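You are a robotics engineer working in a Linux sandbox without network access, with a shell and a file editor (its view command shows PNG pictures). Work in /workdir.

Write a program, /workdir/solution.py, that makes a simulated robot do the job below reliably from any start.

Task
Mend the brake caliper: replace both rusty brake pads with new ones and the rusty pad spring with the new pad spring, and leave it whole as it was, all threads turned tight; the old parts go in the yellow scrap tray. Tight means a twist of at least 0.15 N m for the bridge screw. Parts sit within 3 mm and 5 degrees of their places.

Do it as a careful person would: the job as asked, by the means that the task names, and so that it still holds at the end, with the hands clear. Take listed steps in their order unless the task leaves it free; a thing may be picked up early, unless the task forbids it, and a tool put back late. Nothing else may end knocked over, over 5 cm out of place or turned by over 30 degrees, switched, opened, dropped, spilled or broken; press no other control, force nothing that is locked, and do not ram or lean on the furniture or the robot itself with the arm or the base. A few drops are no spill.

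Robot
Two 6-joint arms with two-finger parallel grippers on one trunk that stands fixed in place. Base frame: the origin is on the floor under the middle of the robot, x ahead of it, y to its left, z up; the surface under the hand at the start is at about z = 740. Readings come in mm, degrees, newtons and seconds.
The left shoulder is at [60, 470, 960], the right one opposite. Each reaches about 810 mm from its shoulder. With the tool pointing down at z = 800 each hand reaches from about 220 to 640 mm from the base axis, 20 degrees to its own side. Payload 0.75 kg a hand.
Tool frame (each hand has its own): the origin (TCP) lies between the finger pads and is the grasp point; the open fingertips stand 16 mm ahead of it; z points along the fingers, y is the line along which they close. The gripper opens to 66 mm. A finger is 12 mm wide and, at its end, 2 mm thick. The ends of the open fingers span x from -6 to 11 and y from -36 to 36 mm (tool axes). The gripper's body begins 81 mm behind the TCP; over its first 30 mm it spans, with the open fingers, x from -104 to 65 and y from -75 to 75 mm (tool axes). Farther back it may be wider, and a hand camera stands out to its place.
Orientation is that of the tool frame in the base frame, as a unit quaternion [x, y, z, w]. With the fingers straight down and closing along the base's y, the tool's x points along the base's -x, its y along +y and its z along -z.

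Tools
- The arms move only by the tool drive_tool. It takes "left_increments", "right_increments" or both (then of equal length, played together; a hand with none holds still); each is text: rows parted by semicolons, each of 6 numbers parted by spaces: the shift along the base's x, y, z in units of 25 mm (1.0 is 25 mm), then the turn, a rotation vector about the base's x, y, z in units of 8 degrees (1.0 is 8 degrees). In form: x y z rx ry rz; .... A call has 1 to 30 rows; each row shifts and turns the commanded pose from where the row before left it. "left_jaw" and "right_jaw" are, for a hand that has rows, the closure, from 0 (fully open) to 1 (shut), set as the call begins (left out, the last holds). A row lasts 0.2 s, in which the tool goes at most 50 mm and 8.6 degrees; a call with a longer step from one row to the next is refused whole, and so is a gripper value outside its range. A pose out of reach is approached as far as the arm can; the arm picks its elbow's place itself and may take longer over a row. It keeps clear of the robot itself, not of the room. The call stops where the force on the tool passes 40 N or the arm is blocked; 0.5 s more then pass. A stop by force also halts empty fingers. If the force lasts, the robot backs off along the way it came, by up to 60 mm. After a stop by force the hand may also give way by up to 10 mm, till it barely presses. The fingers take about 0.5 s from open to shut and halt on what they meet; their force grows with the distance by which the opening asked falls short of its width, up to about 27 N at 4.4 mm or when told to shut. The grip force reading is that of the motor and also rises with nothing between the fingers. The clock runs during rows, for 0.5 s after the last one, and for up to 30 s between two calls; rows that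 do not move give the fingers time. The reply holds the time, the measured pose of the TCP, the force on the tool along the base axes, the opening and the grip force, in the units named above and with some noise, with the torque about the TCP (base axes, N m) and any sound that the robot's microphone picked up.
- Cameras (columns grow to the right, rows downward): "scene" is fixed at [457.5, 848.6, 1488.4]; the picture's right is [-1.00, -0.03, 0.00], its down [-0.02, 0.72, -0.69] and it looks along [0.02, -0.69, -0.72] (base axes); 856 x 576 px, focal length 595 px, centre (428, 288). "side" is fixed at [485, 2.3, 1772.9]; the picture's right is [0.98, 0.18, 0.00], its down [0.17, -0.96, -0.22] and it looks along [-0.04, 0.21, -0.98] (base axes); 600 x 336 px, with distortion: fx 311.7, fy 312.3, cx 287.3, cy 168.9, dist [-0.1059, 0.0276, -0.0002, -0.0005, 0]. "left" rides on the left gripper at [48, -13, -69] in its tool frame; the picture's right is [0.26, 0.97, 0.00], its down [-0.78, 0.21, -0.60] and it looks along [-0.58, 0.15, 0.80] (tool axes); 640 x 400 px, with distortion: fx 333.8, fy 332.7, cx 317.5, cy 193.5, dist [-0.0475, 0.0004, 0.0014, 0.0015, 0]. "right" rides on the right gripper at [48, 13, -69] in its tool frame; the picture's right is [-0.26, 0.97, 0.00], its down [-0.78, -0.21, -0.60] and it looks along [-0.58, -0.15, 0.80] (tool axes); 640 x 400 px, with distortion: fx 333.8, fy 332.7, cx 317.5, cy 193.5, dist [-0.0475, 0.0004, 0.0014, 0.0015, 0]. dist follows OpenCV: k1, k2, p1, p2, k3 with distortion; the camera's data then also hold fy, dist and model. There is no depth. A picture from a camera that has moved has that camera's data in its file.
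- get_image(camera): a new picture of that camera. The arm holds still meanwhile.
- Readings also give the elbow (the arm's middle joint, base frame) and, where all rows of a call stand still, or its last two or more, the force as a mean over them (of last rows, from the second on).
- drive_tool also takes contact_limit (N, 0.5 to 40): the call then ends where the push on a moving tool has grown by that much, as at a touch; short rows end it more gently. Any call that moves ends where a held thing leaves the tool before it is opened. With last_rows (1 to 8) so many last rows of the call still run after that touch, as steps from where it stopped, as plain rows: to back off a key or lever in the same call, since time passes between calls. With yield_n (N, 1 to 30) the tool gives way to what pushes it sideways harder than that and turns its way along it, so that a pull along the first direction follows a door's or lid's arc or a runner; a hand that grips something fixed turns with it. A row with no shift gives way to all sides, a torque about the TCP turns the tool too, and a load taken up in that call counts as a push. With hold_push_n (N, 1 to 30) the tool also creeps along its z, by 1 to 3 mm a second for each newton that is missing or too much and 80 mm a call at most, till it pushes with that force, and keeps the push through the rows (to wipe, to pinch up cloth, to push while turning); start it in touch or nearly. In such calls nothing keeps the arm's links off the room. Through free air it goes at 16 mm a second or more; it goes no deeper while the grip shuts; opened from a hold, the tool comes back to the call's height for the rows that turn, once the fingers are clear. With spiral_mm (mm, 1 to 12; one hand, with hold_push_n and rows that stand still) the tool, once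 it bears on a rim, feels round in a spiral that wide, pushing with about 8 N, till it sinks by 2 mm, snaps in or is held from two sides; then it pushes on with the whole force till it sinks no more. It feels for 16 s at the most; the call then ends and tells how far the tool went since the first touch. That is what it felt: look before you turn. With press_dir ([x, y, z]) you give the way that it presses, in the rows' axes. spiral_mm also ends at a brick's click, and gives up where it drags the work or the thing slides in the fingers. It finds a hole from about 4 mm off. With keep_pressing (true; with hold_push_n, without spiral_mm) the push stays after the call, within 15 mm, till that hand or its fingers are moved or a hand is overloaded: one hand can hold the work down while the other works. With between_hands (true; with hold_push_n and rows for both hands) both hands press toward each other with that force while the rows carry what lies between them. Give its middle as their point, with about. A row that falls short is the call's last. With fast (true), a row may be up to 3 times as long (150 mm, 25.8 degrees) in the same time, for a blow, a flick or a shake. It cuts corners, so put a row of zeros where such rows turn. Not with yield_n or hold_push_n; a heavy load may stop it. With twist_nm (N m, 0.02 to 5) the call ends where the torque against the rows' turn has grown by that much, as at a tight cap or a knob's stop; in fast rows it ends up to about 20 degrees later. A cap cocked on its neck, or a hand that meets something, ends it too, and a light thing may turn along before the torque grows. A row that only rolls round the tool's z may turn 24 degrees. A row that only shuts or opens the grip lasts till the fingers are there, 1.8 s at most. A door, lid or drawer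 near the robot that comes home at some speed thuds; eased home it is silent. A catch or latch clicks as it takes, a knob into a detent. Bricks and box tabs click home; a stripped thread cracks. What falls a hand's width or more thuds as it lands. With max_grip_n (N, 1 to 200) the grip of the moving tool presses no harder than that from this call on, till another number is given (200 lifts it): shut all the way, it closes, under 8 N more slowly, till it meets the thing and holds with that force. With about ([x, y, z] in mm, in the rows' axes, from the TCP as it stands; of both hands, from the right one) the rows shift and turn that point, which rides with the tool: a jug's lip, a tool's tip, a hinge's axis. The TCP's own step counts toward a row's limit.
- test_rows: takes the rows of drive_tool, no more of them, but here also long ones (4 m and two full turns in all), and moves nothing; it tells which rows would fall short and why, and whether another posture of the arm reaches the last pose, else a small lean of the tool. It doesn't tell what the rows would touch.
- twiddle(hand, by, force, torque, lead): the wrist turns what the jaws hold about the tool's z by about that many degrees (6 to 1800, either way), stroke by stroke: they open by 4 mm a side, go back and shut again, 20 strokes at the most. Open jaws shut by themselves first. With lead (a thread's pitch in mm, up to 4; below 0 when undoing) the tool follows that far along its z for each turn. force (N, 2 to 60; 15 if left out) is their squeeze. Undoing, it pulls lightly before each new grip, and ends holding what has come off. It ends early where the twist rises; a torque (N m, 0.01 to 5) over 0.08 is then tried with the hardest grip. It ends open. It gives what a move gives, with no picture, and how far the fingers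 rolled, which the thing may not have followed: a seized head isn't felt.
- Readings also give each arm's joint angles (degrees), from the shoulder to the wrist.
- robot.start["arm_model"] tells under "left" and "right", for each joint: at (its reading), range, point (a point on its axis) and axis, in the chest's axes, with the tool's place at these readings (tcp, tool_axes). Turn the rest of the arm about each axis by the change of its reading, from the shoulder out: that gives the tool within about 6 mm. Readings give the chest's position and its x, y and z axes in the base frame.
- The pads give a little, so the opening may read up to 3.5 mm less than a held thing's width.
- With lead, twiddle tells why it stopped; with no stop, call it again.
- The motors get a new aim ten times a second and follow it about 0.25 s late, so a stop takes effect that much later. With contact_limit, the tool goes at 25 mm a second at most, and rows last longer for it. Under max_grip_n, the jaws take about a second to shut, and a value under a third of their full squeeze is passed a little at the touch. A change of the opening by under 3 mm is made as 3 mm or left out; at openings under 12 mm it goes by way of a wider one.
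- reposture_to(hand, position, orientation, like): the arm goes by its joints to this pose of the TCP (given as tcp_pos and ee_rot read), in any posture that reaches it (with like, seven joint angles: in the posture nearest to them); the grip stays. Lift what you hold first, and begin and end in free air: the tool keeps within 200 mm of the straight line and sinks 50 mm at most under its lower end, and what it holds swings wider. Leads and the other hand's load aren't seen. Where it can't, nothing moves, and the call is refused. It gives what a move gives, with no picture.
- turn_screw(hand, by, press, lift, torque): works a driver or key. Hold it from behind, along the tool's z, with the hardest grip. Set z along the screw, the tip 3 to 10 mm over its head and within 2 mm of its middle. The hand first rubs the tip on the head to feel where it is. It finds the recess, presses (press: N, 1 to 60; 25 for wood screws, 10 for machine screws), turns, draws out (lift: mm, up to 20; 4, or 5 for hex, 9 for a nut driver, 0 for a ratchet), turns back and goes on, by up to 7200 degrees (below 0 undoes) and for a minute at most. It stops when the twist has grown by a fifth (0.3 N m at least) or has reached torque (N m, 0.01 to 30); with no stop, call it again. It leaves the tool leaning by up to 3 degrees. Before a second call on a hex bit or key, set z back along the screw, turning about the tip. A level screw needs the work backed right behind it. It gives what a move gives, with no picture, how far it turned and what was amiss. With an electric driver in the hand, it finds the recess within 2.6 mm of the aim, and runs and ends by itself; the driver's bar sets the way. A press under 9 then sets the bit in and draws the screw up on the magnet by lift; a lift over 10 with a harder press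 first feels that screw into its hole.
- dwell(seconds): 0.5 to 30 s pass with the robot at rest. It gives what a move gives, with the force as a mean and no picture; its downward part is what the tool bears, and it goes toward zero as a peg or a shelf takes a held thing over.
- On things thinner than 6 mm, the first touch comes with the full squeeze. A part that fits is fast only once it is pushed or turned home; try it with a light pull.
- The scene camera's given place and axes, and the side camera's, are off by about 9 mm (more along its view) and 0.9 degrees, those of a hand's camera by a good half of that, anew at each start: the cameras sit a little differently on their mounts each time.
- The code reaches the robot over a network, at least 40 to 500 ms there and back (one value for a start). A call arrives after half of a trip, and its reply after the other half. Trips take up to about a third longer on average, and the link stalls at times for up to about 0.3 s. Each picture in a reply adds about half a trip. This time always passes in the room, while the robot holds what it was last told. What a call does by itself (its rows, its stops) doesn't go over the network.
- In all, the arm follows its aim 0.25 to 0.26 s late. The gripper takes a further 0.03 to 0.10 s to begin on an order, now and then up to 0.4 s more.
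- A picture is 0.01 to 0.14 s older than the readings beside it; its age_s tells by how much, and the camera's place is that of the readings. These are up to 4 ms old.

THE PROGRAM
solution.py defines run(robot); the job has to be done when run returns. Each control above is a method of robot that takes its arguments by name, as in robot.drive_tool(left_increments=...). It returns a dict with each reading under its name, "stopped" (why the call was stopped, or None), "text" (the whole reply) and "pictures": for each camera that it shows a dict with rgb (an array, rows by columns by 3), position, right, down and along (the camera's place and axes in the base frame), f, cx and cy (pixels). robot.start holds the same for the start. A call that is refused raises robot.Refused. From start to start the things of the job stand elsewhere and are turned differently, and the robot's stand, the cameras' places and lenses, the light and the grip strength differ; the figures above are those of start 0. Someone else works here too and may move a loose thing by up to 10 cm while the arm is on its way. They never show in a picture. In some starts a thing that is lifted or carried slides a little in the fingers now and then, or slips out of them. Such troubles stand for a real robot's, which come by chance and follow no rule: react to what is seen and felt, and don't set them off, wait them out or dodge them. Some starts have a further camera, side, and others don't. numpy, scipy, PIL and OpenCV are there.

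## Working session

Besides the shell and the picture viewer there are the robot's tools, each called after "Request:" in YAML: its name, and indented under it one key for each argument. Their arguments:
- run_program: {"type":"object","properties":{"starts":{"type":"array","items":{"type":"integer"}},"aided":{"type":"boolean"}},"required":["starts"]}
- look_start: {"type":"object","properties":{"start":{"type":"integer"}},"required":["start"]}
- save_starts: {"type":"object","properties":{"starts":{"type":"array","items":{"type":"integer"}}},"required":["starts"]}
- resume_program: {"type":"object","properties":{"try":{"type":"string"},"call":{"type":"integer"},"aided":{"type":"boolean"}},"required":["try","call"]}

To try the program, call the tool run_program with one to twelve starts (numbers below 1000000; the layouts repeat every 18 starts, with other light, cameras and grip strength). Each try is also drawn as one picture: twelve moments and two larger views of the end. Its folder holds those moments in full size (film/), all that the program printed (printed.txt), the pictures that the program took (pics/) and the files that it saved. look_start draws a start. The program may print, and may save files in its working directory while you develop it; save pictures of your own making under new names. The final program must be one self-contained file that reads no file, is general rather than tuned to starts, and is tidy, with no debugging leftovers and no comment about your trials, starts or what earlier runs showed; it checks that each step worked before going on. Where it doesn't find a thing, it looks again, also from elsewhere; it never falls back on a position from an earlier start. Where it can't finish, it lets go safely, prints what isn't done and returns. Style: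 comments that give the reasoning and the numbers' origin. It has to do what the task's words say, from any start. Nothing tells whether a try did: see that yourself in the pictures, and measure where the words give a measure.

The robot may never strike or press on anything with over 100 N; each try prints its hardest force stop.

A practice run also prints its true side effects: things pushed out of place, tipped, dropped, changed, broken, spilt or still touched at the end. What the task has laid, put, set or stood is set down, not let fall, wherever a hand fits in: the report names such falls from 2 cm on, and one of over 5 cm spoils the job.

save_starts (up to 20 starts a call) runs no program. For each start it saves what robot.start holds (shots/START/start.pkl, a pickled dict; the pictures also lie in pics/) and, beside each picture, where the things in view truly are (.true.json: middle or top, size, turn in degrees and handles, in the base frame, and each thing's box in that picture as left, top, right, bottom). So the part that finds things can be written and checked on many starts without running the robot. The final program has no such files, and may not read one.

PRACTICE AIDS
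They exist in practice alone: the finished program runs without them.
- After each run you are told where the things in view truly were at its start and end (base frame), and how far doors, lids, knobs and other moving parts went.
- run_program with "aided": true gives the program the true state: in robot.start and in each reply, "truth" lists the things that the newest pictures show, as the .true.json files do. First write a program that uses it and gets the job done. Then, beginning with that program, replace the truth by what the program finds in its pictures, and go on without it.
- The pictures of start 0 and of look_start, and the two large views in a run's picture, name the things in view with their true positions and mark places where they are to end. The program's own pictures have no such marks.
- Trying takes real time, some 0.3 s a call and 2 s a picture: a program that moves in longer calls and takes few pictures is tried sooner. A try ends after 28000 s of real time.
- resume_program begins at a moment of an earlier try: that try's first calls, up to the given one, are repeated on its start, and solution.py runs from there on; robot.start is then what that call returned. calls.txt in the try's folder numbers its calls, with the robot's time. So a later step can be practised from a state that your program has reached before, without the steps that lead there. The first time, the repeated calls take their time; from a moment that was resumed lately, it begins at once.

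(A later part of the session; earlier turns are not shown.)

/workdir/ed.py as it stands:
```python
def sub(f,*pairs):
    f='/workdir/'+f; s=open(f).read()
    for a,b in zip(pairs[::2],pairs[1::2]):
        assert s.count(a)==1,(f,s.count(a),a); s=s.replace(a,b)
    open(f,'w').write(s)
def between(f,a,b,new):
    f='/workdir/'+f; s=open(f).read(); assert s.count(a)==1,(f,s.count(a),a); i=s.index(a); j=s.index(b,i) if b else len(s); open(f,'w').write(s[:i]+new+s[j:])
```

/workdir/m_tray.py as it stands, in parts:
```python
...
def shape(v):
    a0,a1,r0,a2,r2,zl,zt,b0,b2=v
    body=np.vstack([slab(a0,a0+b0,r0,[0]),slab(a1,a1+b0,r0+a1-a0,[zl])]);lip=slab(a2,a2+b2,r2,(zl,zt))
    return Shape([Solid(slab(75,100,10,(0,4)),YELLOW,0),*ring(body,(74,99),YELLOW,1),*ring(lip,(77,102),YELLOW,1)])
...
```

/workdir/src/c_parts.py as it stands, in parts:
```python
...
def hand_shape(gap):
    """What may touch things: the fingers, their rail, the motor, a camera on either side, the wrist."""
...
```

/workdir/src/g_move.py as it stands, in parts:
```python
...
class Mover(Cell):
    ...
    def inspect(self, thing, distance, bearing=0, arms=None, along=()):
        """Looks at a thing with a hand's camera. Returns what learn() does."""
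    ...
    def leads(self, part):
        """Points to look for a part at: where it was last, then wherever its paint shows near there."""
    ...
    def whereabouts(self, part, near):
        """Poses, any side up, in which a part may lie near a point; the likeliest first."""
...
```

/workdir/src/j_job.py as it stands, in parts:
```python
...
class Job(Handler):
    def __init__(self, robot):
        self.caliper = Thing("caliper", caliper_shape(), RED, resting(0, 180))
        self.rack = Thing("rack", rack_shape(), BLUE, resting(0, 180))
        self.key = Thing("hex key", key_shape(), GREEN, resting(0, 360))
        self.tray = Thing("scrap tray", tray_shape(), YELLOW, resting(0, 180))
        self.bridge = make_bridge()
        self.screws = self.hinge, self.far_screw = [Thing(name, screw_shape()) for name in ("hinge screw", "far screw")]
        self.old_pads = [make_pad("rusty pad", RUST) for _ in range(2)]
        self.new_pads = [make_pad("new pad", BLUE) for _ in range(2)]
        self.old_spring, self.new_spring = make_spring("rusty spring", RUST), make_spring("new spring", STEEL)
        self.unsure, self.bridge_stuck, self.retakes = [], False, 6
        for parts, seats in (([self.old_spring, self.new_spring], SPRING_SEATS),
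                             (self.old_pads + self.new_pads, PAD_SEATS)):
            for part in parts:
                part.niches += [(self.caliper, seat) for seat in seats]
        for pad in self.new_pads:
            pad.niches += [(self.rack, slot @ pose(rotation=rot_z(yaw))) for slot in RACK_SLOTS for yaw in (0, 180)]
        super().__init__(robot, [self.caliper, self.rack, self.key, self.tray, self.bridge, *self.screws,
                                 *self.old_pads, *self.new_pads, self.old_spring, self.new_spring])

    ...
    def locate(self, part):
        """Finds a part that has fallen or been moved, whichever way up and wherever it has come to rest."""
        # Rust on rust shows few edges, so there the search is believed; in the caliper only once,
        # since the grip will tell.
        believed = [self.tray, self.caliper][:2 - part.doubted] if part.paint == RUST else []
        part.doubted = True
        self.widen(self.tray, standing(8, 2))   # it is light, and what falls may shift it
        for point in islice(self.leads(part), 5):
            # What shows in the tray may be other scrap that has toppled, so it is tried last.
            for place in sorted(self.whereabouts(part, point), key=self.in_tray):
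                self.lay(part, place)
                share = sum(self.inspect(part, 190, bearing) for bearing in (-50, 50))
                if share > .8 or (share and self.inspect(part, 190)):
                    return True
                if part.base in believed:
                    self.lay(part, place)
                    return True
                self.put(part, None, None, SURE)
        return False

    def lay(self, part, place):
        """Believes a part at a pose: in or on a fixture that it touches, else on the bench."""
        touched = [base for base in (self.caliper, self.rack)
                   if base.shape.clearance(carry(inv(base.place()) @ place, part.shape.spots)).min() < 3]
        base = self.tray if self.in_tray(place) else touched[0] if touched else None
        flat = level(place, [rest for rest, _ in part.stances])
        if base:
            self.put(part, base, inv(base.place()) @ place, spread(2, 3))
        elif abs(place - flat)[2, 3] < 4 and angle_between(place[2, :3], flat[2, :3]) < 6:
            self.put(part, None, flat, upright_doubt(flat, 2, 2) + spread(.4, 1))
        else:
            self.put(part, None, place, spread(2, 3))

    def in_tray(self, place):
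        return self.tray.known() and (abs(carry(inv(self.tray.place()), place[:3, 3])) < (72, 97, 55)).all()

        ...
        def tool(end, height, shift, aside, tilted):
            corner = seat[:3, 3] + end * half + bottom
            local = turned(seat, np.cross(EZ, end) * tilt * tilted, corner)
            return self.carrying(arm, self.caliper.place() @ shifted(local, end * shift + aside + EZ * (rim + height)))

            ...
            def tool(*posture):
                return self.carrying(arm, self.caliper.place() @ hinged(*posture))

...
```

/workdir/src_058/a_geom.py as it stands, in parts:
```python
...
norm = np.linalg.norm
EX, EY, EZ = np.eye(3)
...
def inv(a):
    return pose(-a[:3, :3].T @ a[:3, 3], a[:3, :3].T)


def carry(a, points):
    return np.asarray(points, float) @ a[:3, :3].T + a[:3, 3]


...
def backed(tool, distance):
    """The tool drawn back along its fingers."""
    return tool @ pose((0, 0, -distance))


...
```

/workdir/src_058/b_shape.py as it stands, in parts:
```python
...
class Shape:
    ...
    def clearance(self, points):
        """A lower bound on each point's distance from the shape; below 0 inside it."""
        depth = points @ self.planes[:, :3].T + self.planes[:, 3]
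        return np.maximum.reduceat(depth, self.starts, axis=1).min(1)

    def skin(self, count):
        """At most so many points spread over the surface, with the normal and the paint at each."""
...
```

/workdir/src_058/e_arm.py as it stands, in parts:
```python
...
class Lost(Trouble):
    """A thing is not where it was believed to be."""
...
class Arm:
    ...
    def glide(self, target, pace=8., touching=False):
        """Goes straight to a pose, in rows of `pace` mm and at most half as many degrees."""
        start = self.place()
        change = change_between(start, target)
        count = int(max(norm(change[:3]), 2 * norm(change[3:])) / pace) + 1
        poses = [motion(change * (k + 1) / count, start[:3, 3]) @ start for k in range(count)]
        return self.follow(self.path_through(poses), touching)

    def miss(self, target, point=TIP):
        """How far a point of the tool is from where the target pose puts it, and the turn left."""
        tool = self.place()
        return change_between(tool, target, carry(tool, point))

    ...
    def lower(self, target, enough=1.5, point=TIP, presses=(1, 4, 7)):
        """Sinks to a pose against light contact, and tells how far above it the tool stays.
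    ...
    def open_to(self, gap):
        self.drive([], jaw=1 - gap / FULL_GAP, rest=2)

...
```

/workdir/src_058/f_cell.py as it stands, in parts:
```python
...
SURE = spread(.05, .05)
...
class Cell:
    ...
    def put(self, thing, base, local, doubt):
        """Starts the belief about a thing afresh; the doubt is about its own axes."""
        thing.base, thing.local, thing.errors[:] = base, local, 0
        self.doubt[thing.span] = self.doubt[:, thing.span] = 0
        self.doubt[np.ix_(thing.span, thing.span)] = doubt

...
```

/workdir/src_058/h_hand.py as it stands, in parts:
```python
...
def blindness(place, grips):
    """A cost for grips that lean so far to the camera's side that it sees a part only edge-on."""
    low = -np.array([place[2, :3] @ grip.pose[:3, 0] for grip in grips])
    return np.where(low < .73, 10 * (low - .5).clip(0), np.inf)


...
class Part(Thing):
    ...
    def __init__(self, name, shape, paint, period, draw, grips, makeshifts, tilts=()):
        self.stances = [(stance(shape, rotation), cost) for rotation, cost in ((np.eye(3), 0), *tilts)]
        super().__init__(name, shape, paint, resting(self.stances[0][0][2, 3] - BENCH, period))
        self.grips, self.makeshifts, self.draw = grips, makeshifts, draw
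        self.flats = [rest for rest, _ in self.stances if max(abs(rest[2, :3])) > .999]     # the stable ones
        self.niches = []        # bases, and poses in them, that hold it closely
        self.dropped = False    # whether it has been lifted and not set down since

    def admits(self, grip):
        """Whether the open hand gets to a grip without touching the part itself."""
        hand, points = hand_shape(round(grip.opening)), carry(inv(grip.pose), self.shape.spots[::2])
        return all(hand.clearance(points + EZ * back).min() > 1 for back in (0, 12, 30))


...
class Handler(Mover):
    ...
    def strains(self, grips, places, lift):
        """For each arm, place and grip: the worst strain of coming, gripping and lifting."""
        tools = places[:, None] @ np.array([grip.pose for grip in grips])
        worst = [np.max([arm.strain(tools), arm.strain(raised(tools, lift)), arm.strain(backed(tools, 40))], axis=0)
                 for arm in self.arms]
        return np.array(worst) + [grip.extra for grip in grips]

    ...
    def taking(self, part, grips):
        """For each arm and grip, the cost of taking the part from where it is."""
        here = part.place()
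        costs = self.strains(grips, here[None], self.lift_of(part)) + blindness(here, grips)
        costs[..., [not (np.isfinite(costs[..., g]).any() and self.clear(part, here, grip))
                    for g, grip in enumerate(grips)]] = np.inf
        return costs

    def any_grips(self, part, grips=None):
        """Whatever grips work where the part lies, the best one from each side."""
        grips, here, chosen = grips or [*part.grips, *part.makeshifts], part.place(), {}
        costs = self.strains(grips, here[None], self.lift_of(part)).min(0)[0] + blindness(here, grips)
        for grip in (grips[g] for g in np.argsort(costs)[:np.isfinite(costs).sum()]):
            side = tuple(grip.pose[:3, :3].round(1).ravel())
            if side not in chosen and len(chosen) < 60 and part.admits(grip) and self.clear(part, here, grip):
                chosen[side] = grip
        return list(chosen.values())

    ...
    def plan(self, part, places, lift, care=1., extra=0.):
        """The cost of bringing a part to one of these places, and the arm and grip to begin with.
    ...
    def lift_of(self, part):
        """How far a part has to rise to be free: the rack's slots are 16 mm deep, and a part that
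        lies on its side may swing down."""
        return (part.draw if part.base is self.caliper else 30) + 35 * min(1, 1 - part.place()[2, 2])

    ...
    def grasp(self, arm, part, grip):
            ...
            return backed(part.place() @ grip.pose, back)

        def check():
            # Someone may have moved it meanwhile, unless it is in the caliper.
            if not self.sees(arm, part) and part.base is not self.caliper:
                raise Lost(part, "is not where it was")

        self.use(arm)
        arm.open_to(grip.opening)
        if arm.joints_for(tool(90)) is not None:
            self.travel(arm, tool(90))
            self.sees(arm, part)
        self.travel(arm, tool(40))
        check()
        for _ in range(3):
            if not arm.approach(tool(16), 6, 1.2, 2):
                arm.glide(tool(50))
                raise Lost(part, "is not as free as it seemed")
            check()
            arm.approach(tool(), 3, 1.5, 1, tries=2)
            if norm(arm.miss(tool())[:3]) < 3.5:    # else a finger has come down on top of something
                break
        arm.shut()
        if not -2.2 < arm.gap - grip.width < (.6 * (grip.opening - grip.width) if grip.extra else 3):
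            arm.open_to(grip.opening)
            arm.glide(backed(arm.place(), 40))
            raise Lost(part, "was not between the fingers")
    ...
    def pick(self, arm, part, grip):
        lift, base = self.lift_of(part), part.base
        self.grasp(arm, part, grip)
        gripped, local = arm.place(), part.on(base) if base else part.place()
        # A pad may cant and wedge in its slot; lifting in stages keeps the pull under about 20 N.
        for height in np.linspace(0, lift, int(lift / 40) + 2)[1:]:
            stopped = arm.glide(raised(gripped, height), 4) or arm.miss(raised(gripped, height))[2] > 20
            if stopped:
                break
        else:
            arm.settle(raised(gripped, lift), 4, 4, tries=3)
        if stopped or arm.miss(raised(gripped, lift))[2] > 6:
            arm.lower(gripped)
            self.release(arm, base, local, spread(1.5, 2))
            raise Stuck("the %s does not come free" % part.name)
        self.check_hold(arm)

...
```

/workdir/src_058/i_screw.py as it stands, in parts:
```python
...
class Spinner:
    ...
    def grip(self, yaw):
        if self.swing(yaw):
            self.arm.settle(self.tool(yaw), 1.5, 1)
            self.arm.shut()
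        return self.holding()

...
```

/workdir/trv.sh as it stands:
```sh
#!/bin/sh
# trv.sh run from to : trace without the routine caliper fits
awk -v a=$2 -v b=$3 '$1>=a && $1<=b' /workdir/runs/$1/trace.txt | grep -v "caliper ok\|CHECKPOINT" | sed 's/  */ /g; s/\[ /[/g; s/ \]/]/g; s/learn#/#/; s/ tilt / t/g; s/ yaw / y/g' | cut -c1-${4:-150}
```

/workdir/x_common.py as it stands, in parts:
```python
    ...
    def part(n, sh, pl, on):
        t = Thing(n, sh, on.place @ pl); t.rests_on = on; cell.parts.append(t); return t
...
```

```bash
cd /workdir && ./trv.sh 059_start136 800 1010 160 | grep -v "rack NO\|key NO\|caliper NO\|tray NO\|tray ok\|rack ok\|key ok"
```

```text
 800 1632 shut 19.9 force 34
 801 1634 settle True 0 [-0.7 -0.9 2.8 -0.4 0.2 0.3]
 802 1634 #213 p153 l new spring ok 142/0.89 d 0.6/0.6 at [-150.8 -94.4 34.5] y80 t1 ERR [-0.8 0.6 0.5] y-1 t1
 805 1645 #215 p154 l new spring ok 139/0.90 d 0.8/1.2 at [-12.3 -1. 177.] y-180 t2 ERR [-0.3 -0. 1.] y0 t1
 807 1648 INJECT at [-3. -2.4 157.6] y-180 t2 ERR [9. -1.4 -18.4] y0 t1
 808 1649 ## the new spring let go; trying again
 808 1649 whereabouts new spring [467.7 44.7 887.5]
 821 1680 wit#3 [472. 47. 842.2] up [-0.8 -0.3 -0.4] [730.7 69.9 755.] up [-0.6 -0.2 0.8] [326.2 -149.2 766.8] up [-1. -0.1 -0.] [480.7 168. 777.7] up [-0.1 0.9
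 823 1703 #228 p158 l new spring ok 60/0.87 d 0.5/3.5 at [6.3 -1.6 99.4] y-157 t119 ERR [0.3 0.4 0.4] y26 t119
 825 1707 #229 p159 l new spring ok 64/0.96 d 0.9/1.6 at [5.8 -1.5 100.] y-159 t120 ERR [-0.2 0.5 1.] y24 t119
 825 1707 located True caliper [-0.8 -0.3 -0.5] at [5.8 -1.5 100.] y-159 t120 ERR [-0.2 0.5 1.] y24 t119
 825 1707 pick new spring left w 18.5 x4.0 lean 19 [-42. 54. 58. -12. 52. 144.] at [5.8 -1.5 100.] y-159 t120 ERR [-0.2 0.5 1.] y24 t119
 830 1724 #231 p160 l new spring ok 65/0.90 d 0.5/1.0 at [6.1 -1.9 99.8] y-159 t120 ERR [0.1 0.1 0.8] y24 t119
 832 1726 #233 p161 l new spring ok 50/0.75 d 0.4/0.2 at [6.2 -2.1 99.5] y-160 t120 ERR [0.2 -0.1 0.5] y23 t119
 840 1734 settle False 6 [3. 3.2 0.9 0.4 0.3 0.8]
 841 1734 #235 p162 l new spring NO 32/0.43 d 0.0/0.0 at [6.2 -2.2 99.4] y-160 t120 ERR [-1.8 0.8 -0.6] y24 t114
 844 1739 settle False 2 [8.2 9.1 -5. 0.2 0.3 1.5]
 847 1742 settle True 2 [0.2 0.5 -0.7 -0.2 -0.2 -0.2]
 848 1742 #237 p163 l new spring NO 8/0.13 d 0.0/0.0 at [6.2 -2.2 99.4] y-160 t120 ERR [-3.8 6.8 -4.6] y24 t114
 851 1746 settle False 2 [7.1 2.8 -1.8 -0.5 -0.5 1.]
 854 1749 settle True 2 [-0. -0.1 -0.4 0. -0.1 -0.1]
 855 1749 #239 p164 l new spring NO 6/0.09 d 0.0/0.0 at [6.2 -2.2 99.4] y-160 t120 ERR [-3.8 9.8 -3.6] y22 t114
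 858 1754 settle False 2 [7.3 7. -2.3 0.1 -0.1 1.7]
 859 1756 shut 0.0 force 23
 861 1759 ## the new spring was not between the fingers; trying again
 861 1759 whereabouts new spring [467.7 44.7 887.5]
 875 1792 wit#4 [477.5 20.2 845.6] up [-0.6 -0.2 -0.8]
 877 1802 #252 p168 l new spring ok 99/0.97 d 1.3/1.1 at [9. -27.1 101.4] y-168 t144 ERR [-1. 0.9 1.4] y8 t144
 879 1807 #253 p169 l new spring ok 84/0.97 d 0.9/0.3 at [9.1 -27.6 101.4] y-168 t144 ERR [-0.9 0.4 1.4] y8 t144
 879 1807 located True caliper [-0.5 -0.2 -0.8] at [9.1 -27.6 101.4] y-168 t144 ERR [-0.9 0.4 1.4] y8 t144
 879 1807 aside left rel [0.3 0. 0.9] tip [11.7 0. 7.1] w 18.5 to [320. 450. 752.6] up [0. 0. -1.] lean 20
 879 1807 pick new spring left w 18.5 x4.0 lean 19 [-47. 57. 50. 1. 55. -55.] at [9.1 -27.6 101.4] y-168 t144 ERR [-0.9 0.4 1.4] y8 t144
 883 1817 #255 p170 l new spring ok 101/0.97 d 0.3/0.3 at [9.2 -27.8 101.3] y-168 t144 ERR [-0.8 0.2 1.3] y8 t144
 885 1818 #257 p171 l new spring ok 70/0.95 d 0.3/0.1 at [9.3 -28. 101.1] y-168 t144 ERR [-0.7 0. 1.1] y8 t144
 886 1821 settle True 0 [0.2 0.4 -0.3 0.1 -0.1 -0.]
 887 1821 #259 p172 l new spring ok 63/0.93 d 0.2/0.0 at [9.3 -28. 100.9] y-168 t144 ERR [-0.7 -0. 0.9] y8 t144
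 890 1825 settle False 2 [0.5 0.7 -8.6 0.3 0.3 -0.3]
 894 1828 settle True 3 [-1. -0.3 -0.9 0.1 0.2 -0.1]
 895 1828 #261 p173 l new spring ok 67/0.94 d 0.1/0.1 at [9.3 -28.1 100.8] y-168 t144 ERR [-0.7 -0.1 0.8] y8 t144
 899 1834 settle False 3 [1.3 0.1 -9.3 0.6 0.3 -0.2]
 906 1840 settle False 6 [4. -1.9 -1.9 -0.8 -0.7 -0.3]
 907 1840 #263 p174 l new spring ok 61/0.90 d 0.2/0.2 at [9.3 -28.1 100.7] y-168 t144 ERR [-0.7 -0.1 0.7] y8 t144
 910 1845 settle False 2 [-0.2 -0.2 -11.5 0.2 -0.1 -0.1]
 911 1846 shut 0.0 force 26
 913 1850 ## the new spring was not between the fingers; trying again
 913 1850 whereabouts new spring [467.7 44.7 887.5]
 926 1875 wit#5 [477.9 20.3 845.3] up [-0.6 -0.2 -0.8]
 928 1884 #276 p178 l new spring ok 99/0.97 d 0.4/0.8 at [10. -27.9 100.5] y-167 t144 ERR [-0. 0.1 0.5] y9 t144
 930 1889 #277 p179 l new spring ok 91/1.00 d 0.8/0.5 at [9.6 -27.8 101.1] y-167 t144 ERR [-0.4 0.2 1.1] y9 t144
 930 1889 located True caliper [-0.5 -0.2 -0.8] at [9.6 -27.8 101.1] y-167 t144 ERR [-0.4 0.2 1.1] y9 t144
 930 1889 aside left rel [0.3 0. 0.9] tip [11.7 0. 7.1] w 18.5 to [320. 450. 752.6] up [0. 0. -1.] lean 20
 930 1889 pick new spring left w 18.5 x4.0 lean 20 [-47. 57. 51. 1. 53. -55.] at [9.6 -27.8 101.1] y-167 t144 ERR [-0.4 0.2 1.1] y9 t144
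 934 1898 #279 p180 l new spring ok 93/0.98 d 0.3/0.2 at [9.6 -27.8 101.1] y-167 t144 ERR [-0.4 0.2 1.1] y9 t144
 936 1900 #281 p181 l new spring ok 69/0.96 d 0.2/0.1 at [9.6 -27.9 100.9] y-167 t144 ERR [-0.4 0.1 0.9] y9 t144
 939 1903 settle True 2 [-0.3 -0.7 1.3 -0.1 0. -0.4]
 940 1903 #283 p182 l new spring ok 63/0.95 d 0.2/0.1 at [9.6 -28. 100.7] y-167 t144 ERR [-0.4 0. 0.7] y9 t144
 943 1908 REPLY drive_tool stopped in row 1 (left hand): the force on the tool passed its limit at 40 N (the readings are from after the stop); the commanded po
 944 1908 settle False 3 [1.8 -0.5 -9.3 -0.3 -0.2 -0.2]
 948 1912 settle True 3 [0. -1.1 -0.3 -0.3 -0.2 -0.2]
 949 1912 #285 p183 l new spring ok 64/0.97 d 0.1/0.1 at [9.5 -28. 100.7] y-167 t144 ERR [-0.5 -0. 0.7] y9 t144
 952 1916 settle False 2 [1.3 -0.4 -8.5 0.1 -0. -0.]
 959 1922 settle False 6 [-0.6 0.2 -0.6 -0.1 -0.1 0.3]
 960 1922 #287 p184 l new spring ok 63/0.94 d 0.1/0.1 at [9.5 -28.1 100.6] y-167 t144 ERR [-0.5 -0.1 0.6] y9 t144
 963 1926 settle False 2 [0.1 -0.4 -9. -0.1 0.4 -0.4]
 964 1928 shut 0.0 force 24
 966 1931 ## the new spring was not between the fingers; trying again
 966 1931 whereabouts new spring [467.7 44.7 887.5]
 980 1961 wit#6 [477.6 20.9 844.4] up [0.5 -0.3 0.8]
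 982 1971 #300 p188 l new spring ok 84/0.77 d 1.3/7.1 at [2.7 -25. 108.8] y16 t39 ERR [-7.3 3. 8.8] y12 t141
 984 1977 #301 p189 l new spring ok 82/0.87 d 1.2/1.4 at [2.1 -25.1 109.7] y15 t39 ERR [-7.9 2.9 9.7] y11 t141
 984 1977 located True None [0.6 -0.3 0.8] at [2.1 -25.1 109.7] y15 t39 ERR [-7.9 2.9 9.7] y11 t141
 984 1977 pick new spring left w 20 x0.0 lean 23 [-47. 52. 57. -0. 47. 125.] at [2.1 -25.1 109.7] y15 t39 ERR [-7.9 2.9 9.7] y11 t141
 988 1985 #302 p190 l new spring ok 69/0.63 d 0.3/1.3 at [2.2 -25.2 109.6] y16 t40 ERR [-7.8 2.8 9.6] y12 t141
 990 1987 #303 p191 l new spring ok 84/0.66 d 0.2/0.2 at [2.2 -25.1 109.7] y16 t40 ERR [-7.8 2.9 9.7] y12 t141
 991 1989 settle True 0 [-0.2 0.7 -0.1 -0.2 0.2 -0.2]
 992 1989 #304 p192 l new spring ok 79/0.70 d 0.2/0.0 at [2.2 -25. 109.7] y16 t40 ERR [-7.8 3. 9.7] y12 t141
 996 1994 settle False 3 [0.4 -0.4 1. 0.2 0. 0.2]
 997 1996 shut 0.0 force 26
 999 1998 ## the new spring was not between the fingers; trying again
 999 1998 whereabouts new spring [467.7 44.7 887.5]
```

```bash
cd /workdir && python3 - <<'E'
from ed import *
sub('src/h_hand.py', '''        self.niches = []        # bases''', '''        self.surface = np.vstack([shape.spots[::2], shape.skin(800)[0]])
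        self.misses = []        # poses of the tool in which the fingers did not get hold of it
        self.niches = []        # bases''',
'''        hand, points = hand_shape(round(grip.opening)), carry(inv(grip.pose), self.shape.spots[::2])
        return all(hand.clearance(points + EZ * back).min() > 1 for back in (0, 12, 30))
''', '''        hand, points = hand_shape(round(grip.opening)), carry(inv(grip.pose), self.surface)
        return all(hand.clearance(points + EZ * back).min() > 1 for back in (0, 12, 30))

    def drawbacks(self, grips):
        """A cost for grips that hide the part where it lies, or are much like one that has failed there."""
        tools = self.place() @ np.array([grip.pose for grip in grips])
        return blindness(self.place(), grips) + sum(
            3 * ((norm((tools - miss)[:, :3, 3], axis=1) < 10) & (abs(tools[:, :3, 1] @ miss[:3, 1]) > .96)
                 & (tools[:, :3, 2] @ miss[:3, 2] > .96)) for miss in self.misses)
''', '''        costs = self.strains(grips, here[None], self.lift_of(part)) + blindness(here, grips)
''', '''        costs = self.strains(grips, here[None], self.lift_of(part)) + part.drawbacks(grips)
''', '''self.lift_of(part)).min(0)[0] + blindness(here, grips)
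''', '''self.lift_of(part)).min(0)[0] + part.drawbacks(grips)
''', '''                arm.glide(tool(50))
                raise Lost(part, "is not as free as it seemed")
''', '''                part.misses.append(tool())
                arm.glide(tool(50))
                raise Lost(part, "is not as free as it seemed")
''', '''            arm.open_to(grip.opening)
            arm.glide(backed(arm.place(), 40))
''', '''            part.misses.append(tool())
            arm.open_to(grip.opening)
            arm.glide(backed(arm.place(), 40))
''', '''            arm.lower(gripped)
''', '''            part.misses.append(gripped)
            arm.lower(gripped)
''')
between('src/j_job.py', '        for point in islice(self.leads(part), 5):', '    def lay(self', '''        for point in islice(self.leads(part), 5):
            guesses = []
            # What shows in the tray may be other scrap that has toppled, so it is tried last.
            for place in sorted(self.whereabouts(part, point), key=self.in_tray):
                self.lay(part, place)
                share = sum(self.inspect(part, 190, bearing) for bearing in (-50, 50))
                if share > .8 or (share and self.inspect(part, 190)):
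                    return True
                guesses += [place] * (part.base in believed)
                self.put(part, None, None, SURE)
                if guesses and not self.in_tray(place):
                    break
            if guesses:
                self.lay(part, guesses[0])
                return True
        return False

''')
E
grep -n "def scrap" -A24 src/j_job.py; ./trv.sh 059_start139 658 790 150 | grep -v "rack NO\|key NO\|caliper NO\|tray NO\|tray ok\|rack ok\|key ok"
```

```text
359:    def scrap(self, part):
360-        self.need(self.tray)
361-        self.need(part)
362-        if part.base is self.tray and not part.dropped:
363-            return
364-        if not self.inspect(self.tray, 300):
365-            raise Lost(self.tray, "is not where it was")
366-        # A held part hides much of the tray, so the empty hand looks into it as well.
367-        strays = [*self.check_tray(self.snap(self.busy), self.busy),
368-                  *(carry(inv(self.tray.place()), snag) for snag in self.snags)]
369-        places, extra = self.tray_places(part, strays)
370-        if part.base is self.tray:
371-            # It fell in, and may lean on the wall or on other scrap: it is laid down like the rest.
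372-            self.retakes -= 1
373-            if self.retakes < 0 or np.isinf(self.plan(part, places, 50)[0]):
374-                return self.unsure.append("the %s fell into the tray and was left as it lay" % part.name)
375-        arm = self.take(part, places, 50, extra=extra)
376-        place = self.best_place(arm, places, 50, extra)
377-        self.bring_over(arm, place, 50)
378-        places, extra = self.tray_places(part, [*strays, *self.check_tray(self.check_hold(arm, self.tray), arm)])
379-        place = self.best_place(arm, places, 50, extra + norm(places - place, axis=(1, 2)) / 100)
380-        self.set_down(arm, self.tray, inv(self.tray.place()) @ place)
381-
382-    def fit_pad(self, count):
383-        """Sees to it that so many new pads are seated."""
 658 1298 ## the rusty pad let go; trying again
 658 1298 whereabouts rusty pad [452.5 -54.4 840.]
 672 1330 wit#4 [451.4 -53.1 815.6] up [-0. 0. 1.] [451.8 -52.1 816.7] up [0. 0.1 1.] [653.4 -30.1 769.1] up [0.7 0.2 0.7] [690.4 2.2 767.] up [0.8 -0
 674 1345 #197 p128 l rusty pad ok 61/0.90 d 0.5/0.4 at [-18.3 -0.2 76.4] y-0 t0 ERR [0.7 -0.2 0.4] y-0 t0
 676 1350 #198 p129 l rusty pad ok 47/0.76 d 1.1/1.4 at [-17.9 0.3 76.9] y-0 t2 ERR [1.1 0.3 0.9] y-0 t0
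 676 1350 located True caliper [0. 0. 1.] at [-17.9 0.3 76.9] y-0 t2 ERR [1.1 0.3 0.9] y-0 t0
 680 1356 pick rusty pad left w 4.5 x0.0 lean 34 [-47. 60. 48. -29. 47. -120.] at [-17.9 0.3 76.9] y-0 t2 ERR [1.1 0.3 0.9] y-0 t0
 684 1367 #201 p132 l rusty pad ok 63/0.76 d 0.3/0.4 at [-17.7 0.5 77.] y-0 t2 ERR [1.3 0.5 1.] y-0 t0
 687 1370 #203 p133 l rusty pad ok 96/0.85 d 0.3/0.3 at [-17.8 0.2 76.9] y-0 t2 ERR [1.2 0.2 0.9] y-0 t0
 688 1372 settle True 0 [-0.8 0.5 0. 0.3 0.2 -0.4]
 689 1372 #205 p134 l rusty pad ok 92/0.65 d 0.2/0.1 at [-17.8 0. 76.8] y-0 t2 ERR [1.2 0. 0.8] y-0 t0
 692 1376 settle False 2 [0.3 0.7 0.5 -0. 0.4 -0.1]
 693 1378 shut 4.6 force 24
 696 1383 lower 0.5 [-0.1 0. -0.5 0.1 -0.1 -0.]
 696 1383 release at [-17.6 -0. 77.3] y0 t2 ERR [1.4 -0. 1.3] y0 t0 lead [-0.1 1.3 0.7 -0.3 -0.7 0.5]
 701 1388 ## the rusty pad does not come free; trying again
 705 1397 pick rusty pad left w 4.5 x0.0 lean 29 [-48. 62. 42. -21. 52. -127.] at [-17.6 0. 76.8] y0 t2 ERR [0.4 0. 0.8] y0 t0
 710 1409 #208 p137 l rusty pad ok 100/0.91 d 0.7/1.1 at [-17.1 -0.1 77.2] y-0 t3 ERR [0.9 -0.1 1.2] y-0 t0
 713 1411 #210 p138 l rusty pad ok 114/0.70 d 0.1/0.2 at [-17.1 -0. 77.2] y-0 t3 ERR [0.9 -0. 1.2] y-0 t0
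 714 1413 settle True 0 [-0.3 -0.5 -0.1 0.2 0.1 -0.1]
 715 1413 #212 p139 l rusty pad NO 86/0.47 d 0.0/0.0 at [-17.2 -0.1 77.2] y-0 t3 ERR [0.8 -0.1 1.2] y-0 t0
 718 1417 settle False 2 [-0.7 1. -1.2 0.4 0.5 -0.2]
 719 1419 shut 4.6 force 25
 721 1423 lower 0.8 [0.2 -1. -0.8 -0.1 -0.2 0.1]
 721 1423 release at [-17.4 1. 78.] y0 t3 ERR [0.6 1. 2.] y0 t0 lead [-0. 1. 0.5 -0.1 -0.7 0.1]
 726 1428 ## the rusty pad does not come free; trying again
 730 1437 pick rusty pad left w 4.5 x0.0 lean 30 [-48. 62. 44. -21. 50. -127.] at [-17.1 -0.1 77.2] y0 t3 ERR [0.9 -0.1 1.2] y0 t0
 735 1448 #215 p142 l rusty pad ok 99/0.92 d 1.2/0.7 at [-16.9 1. 76.9] y-0 t4 ERR [1.1 1. 0.9] y-0 t0
 738 1451 #217 p143 l rusty pad ok 113/0.62 d 1.6/0.3 at [-17. 0.4 75.4] y-0 t3 ERR [1. 0.4 -0.6] y-0 t0
 739 1453 settle True 0 [-0.7 -0.2 0.5 0.1 0.3 -0.2]
 740 1453 #219 p144 l rusty pad NO 89/0.42 d 0.0/0.0 at [-17. 0.4 75.3] y-0 t3 ERR [1. 0.4 -0.7] y-0 t0
 741 1456 settle True 0 [-1.4 0.3 -0.3 0.2 0.2 -0.3]
 742 1457 shut 4.9 force 25
 745 1462 lower 0.3 [0.9 -0.8 -0.3 -0.5 -0.3 0.1]
 745 1462 release at [-17. 1.5 75.7] y0 t3 ERR [1. 1.5 -0.3] y0 t0 lead [0.2 1.1 1.2 -0.8 -1.6 0.9]
 750 1468 ## the rusty pad does not come free; trying again
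 754 1477 pick rusty pad left w 4.5 x0.0 lean 30 [-48. 62. 44. -20. 49. -127.] at [-16. 0.4 75.4] y0 t3 ERR [2. 0.4 -0.6] y0 t0
 759 1488 #222 p147 l rusty pad ok 70/0.93 d 1.0/1.3 at [-16.5 -0.3 75.8] y-1 t4 ERR [1.5 -0.3 -0.2] y-1 t0
 762 1491 #224 p148 l rusty pad ok 106/0.89 d 1.2/0.9 at [-16.9 0.2 76.7] y-0 t4 ERR [1.1 0.2 0.7] y-0 t0
 763 1493 settle True 0 [0. -0.8 -0.3 0. 0.1 -0.3]
 764 1493 #226 p149 l rusty pad NO 92/0.54 d 0.0/0.0 at [-16.9 0.2 76.6] y-0 t4 ERR [1.1 0.2 0.6] y-0 t0
 765 1495 settle True 0 [-1.1 0.3 0.3 0.2 0.3 -0.1]
 766 1497 shut 4.9 force 26
 768 1502 settle True 0 [-2.2 -0.3 0.1 -0.5 0.3 0.2]
 769 1502 #227 p150 l rusty pad ok 74/0.80 d 1.4/0.8 at [-14.8 -0.9 141.1] y-0 t4 ERR [0.2 0.1 1.1] y-0 t3
 773 1520 INJECT at [-23. 313.7 122.2] y157 t10 ERR [13. 71.7 86.2] y-25 t0
 775 1522 ## the rusty pad let go; trying again
 775 1522 whereabouts rusty pad [445.9 261.7 865.5]
 788 1550 wit#5 [453. 303.6 773.3] up [-0.9 0.4 0.2]
```

```bash
cd /workdir && python3 - <<'E'
from ed import *
sub('src/j_job.py', '''        if part.base is self.tray and not part.dropped:
            return
''', '''        if part.base is self.tray:
            if not part.dropped:
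                return
            # It fell in, and may lean on the wall or on other scrap: it is laid down like the rest.
            self.retakes.append(part)
            if self.retakes.count(part) > 6:
                self.unsure.append("the %s fell into the tray and was left as it lay" % part.name)
                return
''', '''        if part.base is self.tray:
            # It fell in, and may lean on the wall or on other scrap: it is laid down like the rest.
            self.retakes -= 1
            if self.retakes < 0 or np.isinf(self.plan(part, places, 50)[0]):
                return self.unsure.append("the %s fell into the tray and was left as it lay" % part.name)
''', '', "self.unsure, self.bridge_stuck, self.retakes = [], False, 6", "self.unsure, self.retakes, self.bridge_stuck = [], [], False")
E
./trv.sh 059_start140 626 900 150 | grep -v "rack NO\|key NO\|caliper NO\|tray NO\|tray ok\|rack ok\|key ok" | grep -v "settle True"
```

```text
 626 1259 ## the rusty pad slipped out of the fingers; trying again
 626 1259 whereabouts rusty pad [415.8 48.8 848.6]
 651 1309 wit#4 [345.9 72.1 745.7] up [1. 0. -0.]
 654 1320 #183 p119 l rusty pad ok 131/0.86 d 0.8/0.6 at [-176.2 169.8 8.4] y-88 t90 ERR [-0.2 -0.2 1.4] y-86 t90
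 656 1326 #184 p120 l rusty pad ok 139/0.93 d 0.4/0.6 at [-176. 170. 8.4] y-123 t90 ERR [-0. -0. 1.4] y59 t90
 656 1326 located True None [1. 0. -0.] at [-176. 170. 8.4] y-123 t90 ERR [-0. -0. 1.4] y59 t90
 660 1331 pick rusty pad left w 27.5 x2.2 lean 0 [-56. 53. 75. -2. 52. -55.] at [-176.1 169.9 8.3] y-122 t90 ERR [-0.1 -0.1 1.3] y60 t90
 663 1340 #186 p123 l rusty pad ok 162/0.94 d 0.3/0.2 at [-176. 170. 8.3] y-136 t90 ERR [0. 0. 1.3] y46 t90
 666 1342 #187 p124 l rusty pad ok 154/0.95 d 0.3/0.3 at [-175.9 170.1 8.3] y-96 t90 ERR [0.1 0.1 1.3] y86 t90
 668 1344 #188 p125 l rusty pad ok 112/0.93 d 0.2/0.2 at [-175.8 170.1 8.3] y-6 t90 ERR [0.2 0.1 1.3] y-4 t90
 671 1348 settle False 2 [-0.1 0.7 -0.6 0.3 -0.2 0.1]
 672 1350 shut 27.5 force 34
 675 1355 #189 p126 l rusty pad ok 80/0.92 d 1.0/1.2 at [-173.3 169.6 75.6] y-170 t91 ERR [0.7 0.6 0.6] y12 t90
 679 1365 #191 p127 l rusty pad ok 51/0.86 d 0.3/0.1 at [-4.4 256.3 120.5] y54 t90 ERR [0.6 0.3 0.5] y-88 t89
 679 1365 set_down scrap tray [-16. -18. 11.] -40
 682 1368 #193 p128 l rusty pad ok 72/0.91 d 0.1/0.1 at [-5.3 255.3 93.4] y60 t90 ERR [0.7 0.3 0.4] y-82 t89
 685 1377 ## the rusty pad met something above its place; trying again
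 686 1377 #194 p129 l rusty pad ok 39/0.78 d 0.3/0.5 at [2.6 250.7 61.3] y137 t92 ERR [1.6 -0.3 -0.7] y-4 t94
 686 1377 aside left rel [-1. -0. 0.] tip [-4.9 0.2 24.5] w 27.5 to [370. 25. 747.] up [1. 0. 0.] lean 1
 686 1377 set_down None [370. 25. 747.] -80
 690 1384 #195 p130 l rusty pad ok 73/0.90 d 1.3/2.1 at [-153.4 121.5 90.1] y101 t92 ERR [-0.4 -0.5 0.1] y3 t92
 693 1392 release at [-148.5 120.1 7.9] y112 t91 ERR [4.5 -1.9 -82.1] y14 t92 lead [-0.3 1.6 0.8 -0.1 0.1 -0.1]
 701 1403 pick rusty pad left w 27.5 x2.2 lean 0 [-53. 62. 57. -2. 61. 25.] at [-148.5 120.2 8.3] y-34 t90 ERR [0.5 0.2 1.3] y47 t90
 704 1410 #197 p133 l rusty pad ok 148/0.93 d 0.7/0.8 at [-148.9 119.6 8.3] y-33 t90 ERR [0.1 -0.4 1.3] y48 t90
 707 1413 #198 p134 l rusty pad ok 157/0.92 d 0.3/0.0 at [-148.9 119.6 8.2] y-32 t90 ERR [0.1 -0.4 1.2] y49 t90
 709 1415 #199 p135 l rusty pad ok 107/0.90 d 0.2/0.1 at [-148.8 119.6 8.2] y-30 t90 ERR [0.2 -0.4 1.2] y51 t90
 712 1420 shut 27.5 force 32
 715 1425 #200 p136 l rusty pad ok 77/0.92 d 0.6/0.9 at [-147.9 119.1 72.] y-83 t90 ERR [0.1 -0.9 1.] y-2 t89
 717 1430 #202 p137 l rusty pad ok 59/0.81 d 0.1/0.1 at [10.6 274.8 123.6] y86 t91 ERR [0.6 -0.2 -0.4] y-36 t90
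 717 1430 set_down scrap tray [0. -0. 11.] -61
 720 1433 #204 p138 l rusty pad ok 73/0.89 d 0.2/0.2 at [8.2 275.1 94.5] y46 t90 ERR [0.2 0.1 0.5] y-76 t89
 723 1442 ## the rusty pad met something above its place; trying again
 724 1442 #205 p139 l rusty pad ok 74/0.89 d 0.9/1.1 at [13.5 274.3 59.6] y121 t92 ERR [0.5 0.3 0.6] y-1 t91
 724 1442 aside left rel [-1. -0. 0.] tip [-6.8 0.2 24.6] w 27.5 to [370. 25. 747.] up [1. 0. 0.] lean 2
 724 1442 set_down None [370. 25. 747.] -80
 728 1449 #206 p140 l rusty pad ok 40/0.82 d 0.3/0.3 at [-154.5 121.3 89.9] y-84 t89 ERR [-0.5 -0.7 1.9] y-3 t85
 730 1456 release at [-149.9 123.2 8.4] y125 t90 ERR [4.1 1.2 -79.6] y26 t85 lead [-0.3 1.6 -0.6 -0.3 -0.1 0.2]
 738 1466 pick rusty pad left w 27.5 x2.2 lean 0 [-53. 61. 59. -2. 60. 25.] at [-149.9 123.2 8.3] y-33 t90 ERR [-0.9 3.2 1.3] y48 t90
 741 1473 #208 p143 l rusty pad ok 147/0.93 d 3.1/0.6 at [-149.4 120.3 8.2] y-31 t90 ERR [-0.4 0.3 1.2] y50 t90
 744 1475 #209 p144 l rusty pad ok 160/0.93 d 0.3/0.0 at [-149.3 120.2 8.2] y-28 t90 ERR [-0.3 0.2 1.2] y53 t90
 747 1478 #210 p145 l rusty pad ok 106/0.89 d 0.1/0.0 at [-149.4 120.1 8.2] y-26 t90 ERR [-0.4 0.1 1.2] y55 t90
 750 1483 shut 27.5 force 33
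 753 1488 #211 p146 l rusty pad ok 75/0.89 d 0.9/1.4 at [-148.4 117.7 75.7] y141 t91 ERR [-0.4 -0.3 0.7] y41 t90
 756 1495 #213 p147 l rusty pad ok 72/0.89 d 0.1/0.1 at [24.5 313. 120.2] y52 t90 ERR [1.5 0. 0.2] y69 t89
 756 1495 set_down scrap tray [16. 36. 11.] -100
 758 1501 #215 p148 l rusty pad ok 74/0.87 d 0.1/0.2 at [22.8 312. 92.] y7 t90 ERR [-0.2 -1. -0.] y-75 t89
 762 1511 ## the rusty pad met something above its place; trying again
 763 1511 #216 p149 l rusty pad ok 38/0.79 d 1.0/0.3 at [22.5 313.1 55.5] y32 t90 ERR [-0.5 -0.9 -1.5] y-49 t98
 763 1511 aside left rel [-1. -0. 0.] tip [-6.3 0.2 25.7] w 27.5 to [370. 25. 747.] up [1. 0. 0.] lean 1
 763 1511 set_down None [370. 25. 747.] -80
 766 1519 #217 p150 l rusty pad ok 39/0.80 d 1.0/0.3 at [-154.2 120.6 91.2] y29 t90 ERR [-0.2 -1.4 -2.8] y-70 t98
 770 1528 release at [-150.1 120.9 8.] y125 t90 ERR [3.9 -1.1 -86.] y26 t98 lead [0.1 1.8 0.2 -0.3 -0.6 0.6]
 778 1539 pick rusty pad left w 27.5 x2.2 lean 0 [-53. 62. 58. -2. 60. 25.] at [-150.1 120.9 8.3] y-31 t90 ERR [-0.1 0.9 1.3] y49 t90
 781 1546 #219 p153 l rusty pad ok 151/0.91 d 0.6/0.6 at [-150.2 120.4 8.3] y-29 t90 ERR [-0.2 0.4 1.3] y51 t90
 783 1548 #220 p154 l rusty pad NO 1/0.00 d 0.0/0.0 at [-150.2 120.4 8.3] y-29 t90 ERR [12.8 51.4 1.3] y53 t90
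 783 1548 ## the rusty pad is not where it was; trying again
 783 1548 whereabouts rusty pad [371.8 22.9 747.]
 797 1578 wit#5 [354.8 -44.8 745.9] up [1. 0. -0.]
 800 1589 #233 p158 l rusty pad ok 156/0.95 d 1.2/0.4 at [-168.7 53. 8.2] y-32 t90 ERR [-0.7 0. 1.2] y51 t90
 802 1595 #234 p159 l rusty pad ok 140/0.90 d 0.6/0.1 at [-168.4 53.3 8.2] y-26 t90 ERR [-0.4 0.3 1.2] y57 t90
 802 1595 located True None [1. -0. 0.] at [-168.4 53.3 8.2] y-26 t90 ERR [-0.4 0.3 1.2] y57 t90
 806 1602 pick rusty pad left w 27.5 x2.7 lean 10 [-57. 65. 52. -7. 55. 27.] at [-168.5 53.2 8.2] y-25 t90 ERR [-0.5 0.2 1.2] y58 t90
 809 1610 #236 p162 l rusty pad ok 167/0.95 d 0.3/0.1 at [-168.4 53.2 8.2] y-11 t90 ERR [-0.4 0.2 1.2] y72 t90
 812 1613 #237 p163 l rusty pad ok 167/0.94 d 0.1/0.0 at [-168.3 53.1 8.2] y-3 t90 ERR [-0.3 0.1 1.2] y80 t90
 819 1620 settle False 6 [0.8 0.2 -0.3 0.4 0.6 0.1]
 820 1620 #238 p164 l rusty pad ok 114/0.92 d 0.2/0.0 at [-168.4 53.1 8.3] y-0 t90 ERR [-0.4 0.1 1.3] y83 t90
 823 1625 settle False 2 [-3.7 6. -10.4 1.4 1. 0.2]
 827 1628 #239 p165 l rusty pad NO 8/0.09 d 0.0/0.0 at [-168.4 53.1 8.3] y-0 t90 ERR [-2.4 4.1 1.3] y82 t90
 827 1628 ## the rusty pad is not where it was; trying again
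 827 1628 whereabouts rusty pad [371.8 22.9 747.]
 841 1657 wit#6 [356.6 -48.8 745.8] up [1. -0. -0.]
 844 1668 #252 p169 l rusty pad ok 154/0.94 d 0.8/0.2 at [-166.7 48.9 8.3] y-12 t90 ERR [-0.7 -0.1 1.3] y70 t90
 846 1675 #253 p170 l rusty pad ok 156/0.91 d 0.8/0.2 at [-166.5 49.3 8.4] y-16 t90 ERR [-0.5 0.3 1.4] y66 t90
 846 1675 located True None [1. -0. 0.] at [-166.5 49.3 8.4] y-16 t90 ERR [-0.5 0.3 1.4] y66 t90
 850 1682 pick rusty pad left w 27.5 x2.7 lean 10 [-57. 65. 51. -7. 55. 26.] at [-166.5 49.3 8.4] y-15 t90 ERR [-0.5 0.3 1.4] y67 t90
 853 1691 #255 p173 l rusty pad ok 166/0.95 d 0.4/0.1 at [-166.4 49.2 8.3] y-12 t90 ERR [-0.4 0.2 1.3] y70 t90
 856 1693 #256 p174 l rusty pad ok 166/0.93 d 0.1/0.1 at [-166.4 49.2 8.3] y-6 t90 ERR [-0.4 0.2 1.3] y76 t90
 860 1697 #257 p175 l rusty pad ok 114/0.92 d 0.3/0.0 at [-166.4 49.2 8.4] y-3 t90 ERR [-0.4 0.2 1.4] y79 t90
 863 1701 settle False 2 [0.9 -0.7 0.9 0.2 0.2 -0.2]
 864 1703 shut 27.5 force 32
 867 1708 #258 p176 l rusty pad ok 77/0.88 d 0.3/1.2 at [-167.5 50.7 70.9] y-64 t90 ERR [-0.5 -0.3 0.9] y17 t89
 870 1716 #260 p177 l rusty pad ok 48/0.81 d 0.4/0.5 at [21.6 277.5 115.4] y8 t90 ERR [-0.4 0.5 -0.6] y86 t89
 870 1716 set_down scrap tray [16. 0. 11.] -80
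 872 1717 #262 p178 l rusty pad ok 45/0.81 d 0.2/0.2 at [23.2 274.2 88.8] y11 t90 ERR [-0.8 0.2 -0.2] y89 t89
 877 1728 ## the rusty pad met something above its place; trying again
 878 1728 #263 p179 l rusty pad NO 31/0.69 d 0.0/0.0 at [25.5 273.7 56.4] y72 t90 ERR [0.5 -1.3 -4.6] y-30 t100
 878 1728 #264 p179 l rusty pad ok 59/0.82 d 0.0/0.1 at [25. 275.1 62.5] y112 t101 ERR [-0. 0.1 1.5] y10 t100
 878 1728 refit [-0.1 0. -1.6 -2.1 -10.9 0.5] gap 27.6
 878 1728 aside left rel [-1. -0. 0.] tip [-6.2 0.2 24.4] w 27.5 to [370. 25. 747.] up [1. 0. 0.] lean 2
 878 1728 set_down None [370. 25. 747.] -80
 881 1739 #265 p180 l rusty pad ok 71/0.92 d 0.3/0.6 at [-152.4 119.3 94.6] y-86 t89 ERR [-0.4 -0.7 0.6] y-5 t89
 886 1749 release at [-149.7 119.2 8.1] y110 t90 ERR [2.3 -0.8 -85.9] y11 t89 lead [0. 1.5 0.5 -0.3 -0.2 0.]
 894 1759 pick rusty pad left w 27.5 x2.2 lean 0 [-53. 62. 57. -2. 61. 25.] at [-149.7 119.2 8.4] y-25 t90 ERR [-0.7 1.2 1.4] y56 t90
 897 1767 #267 p183 l rusty pad ok 148/0.92 d 1.2/1.0 at [-149.6 118.1 8.4] y-22 t90 ERR [-0.6 0.1 1.4] y59 t90
 899 1768 #268 p184 l rusty pad ok 159/0.95 d 0.2/0.0 at [-149.6 117.9 8.4] y-21 t90 ERR [-0.6 -0.1 1.4] y60 t90
```

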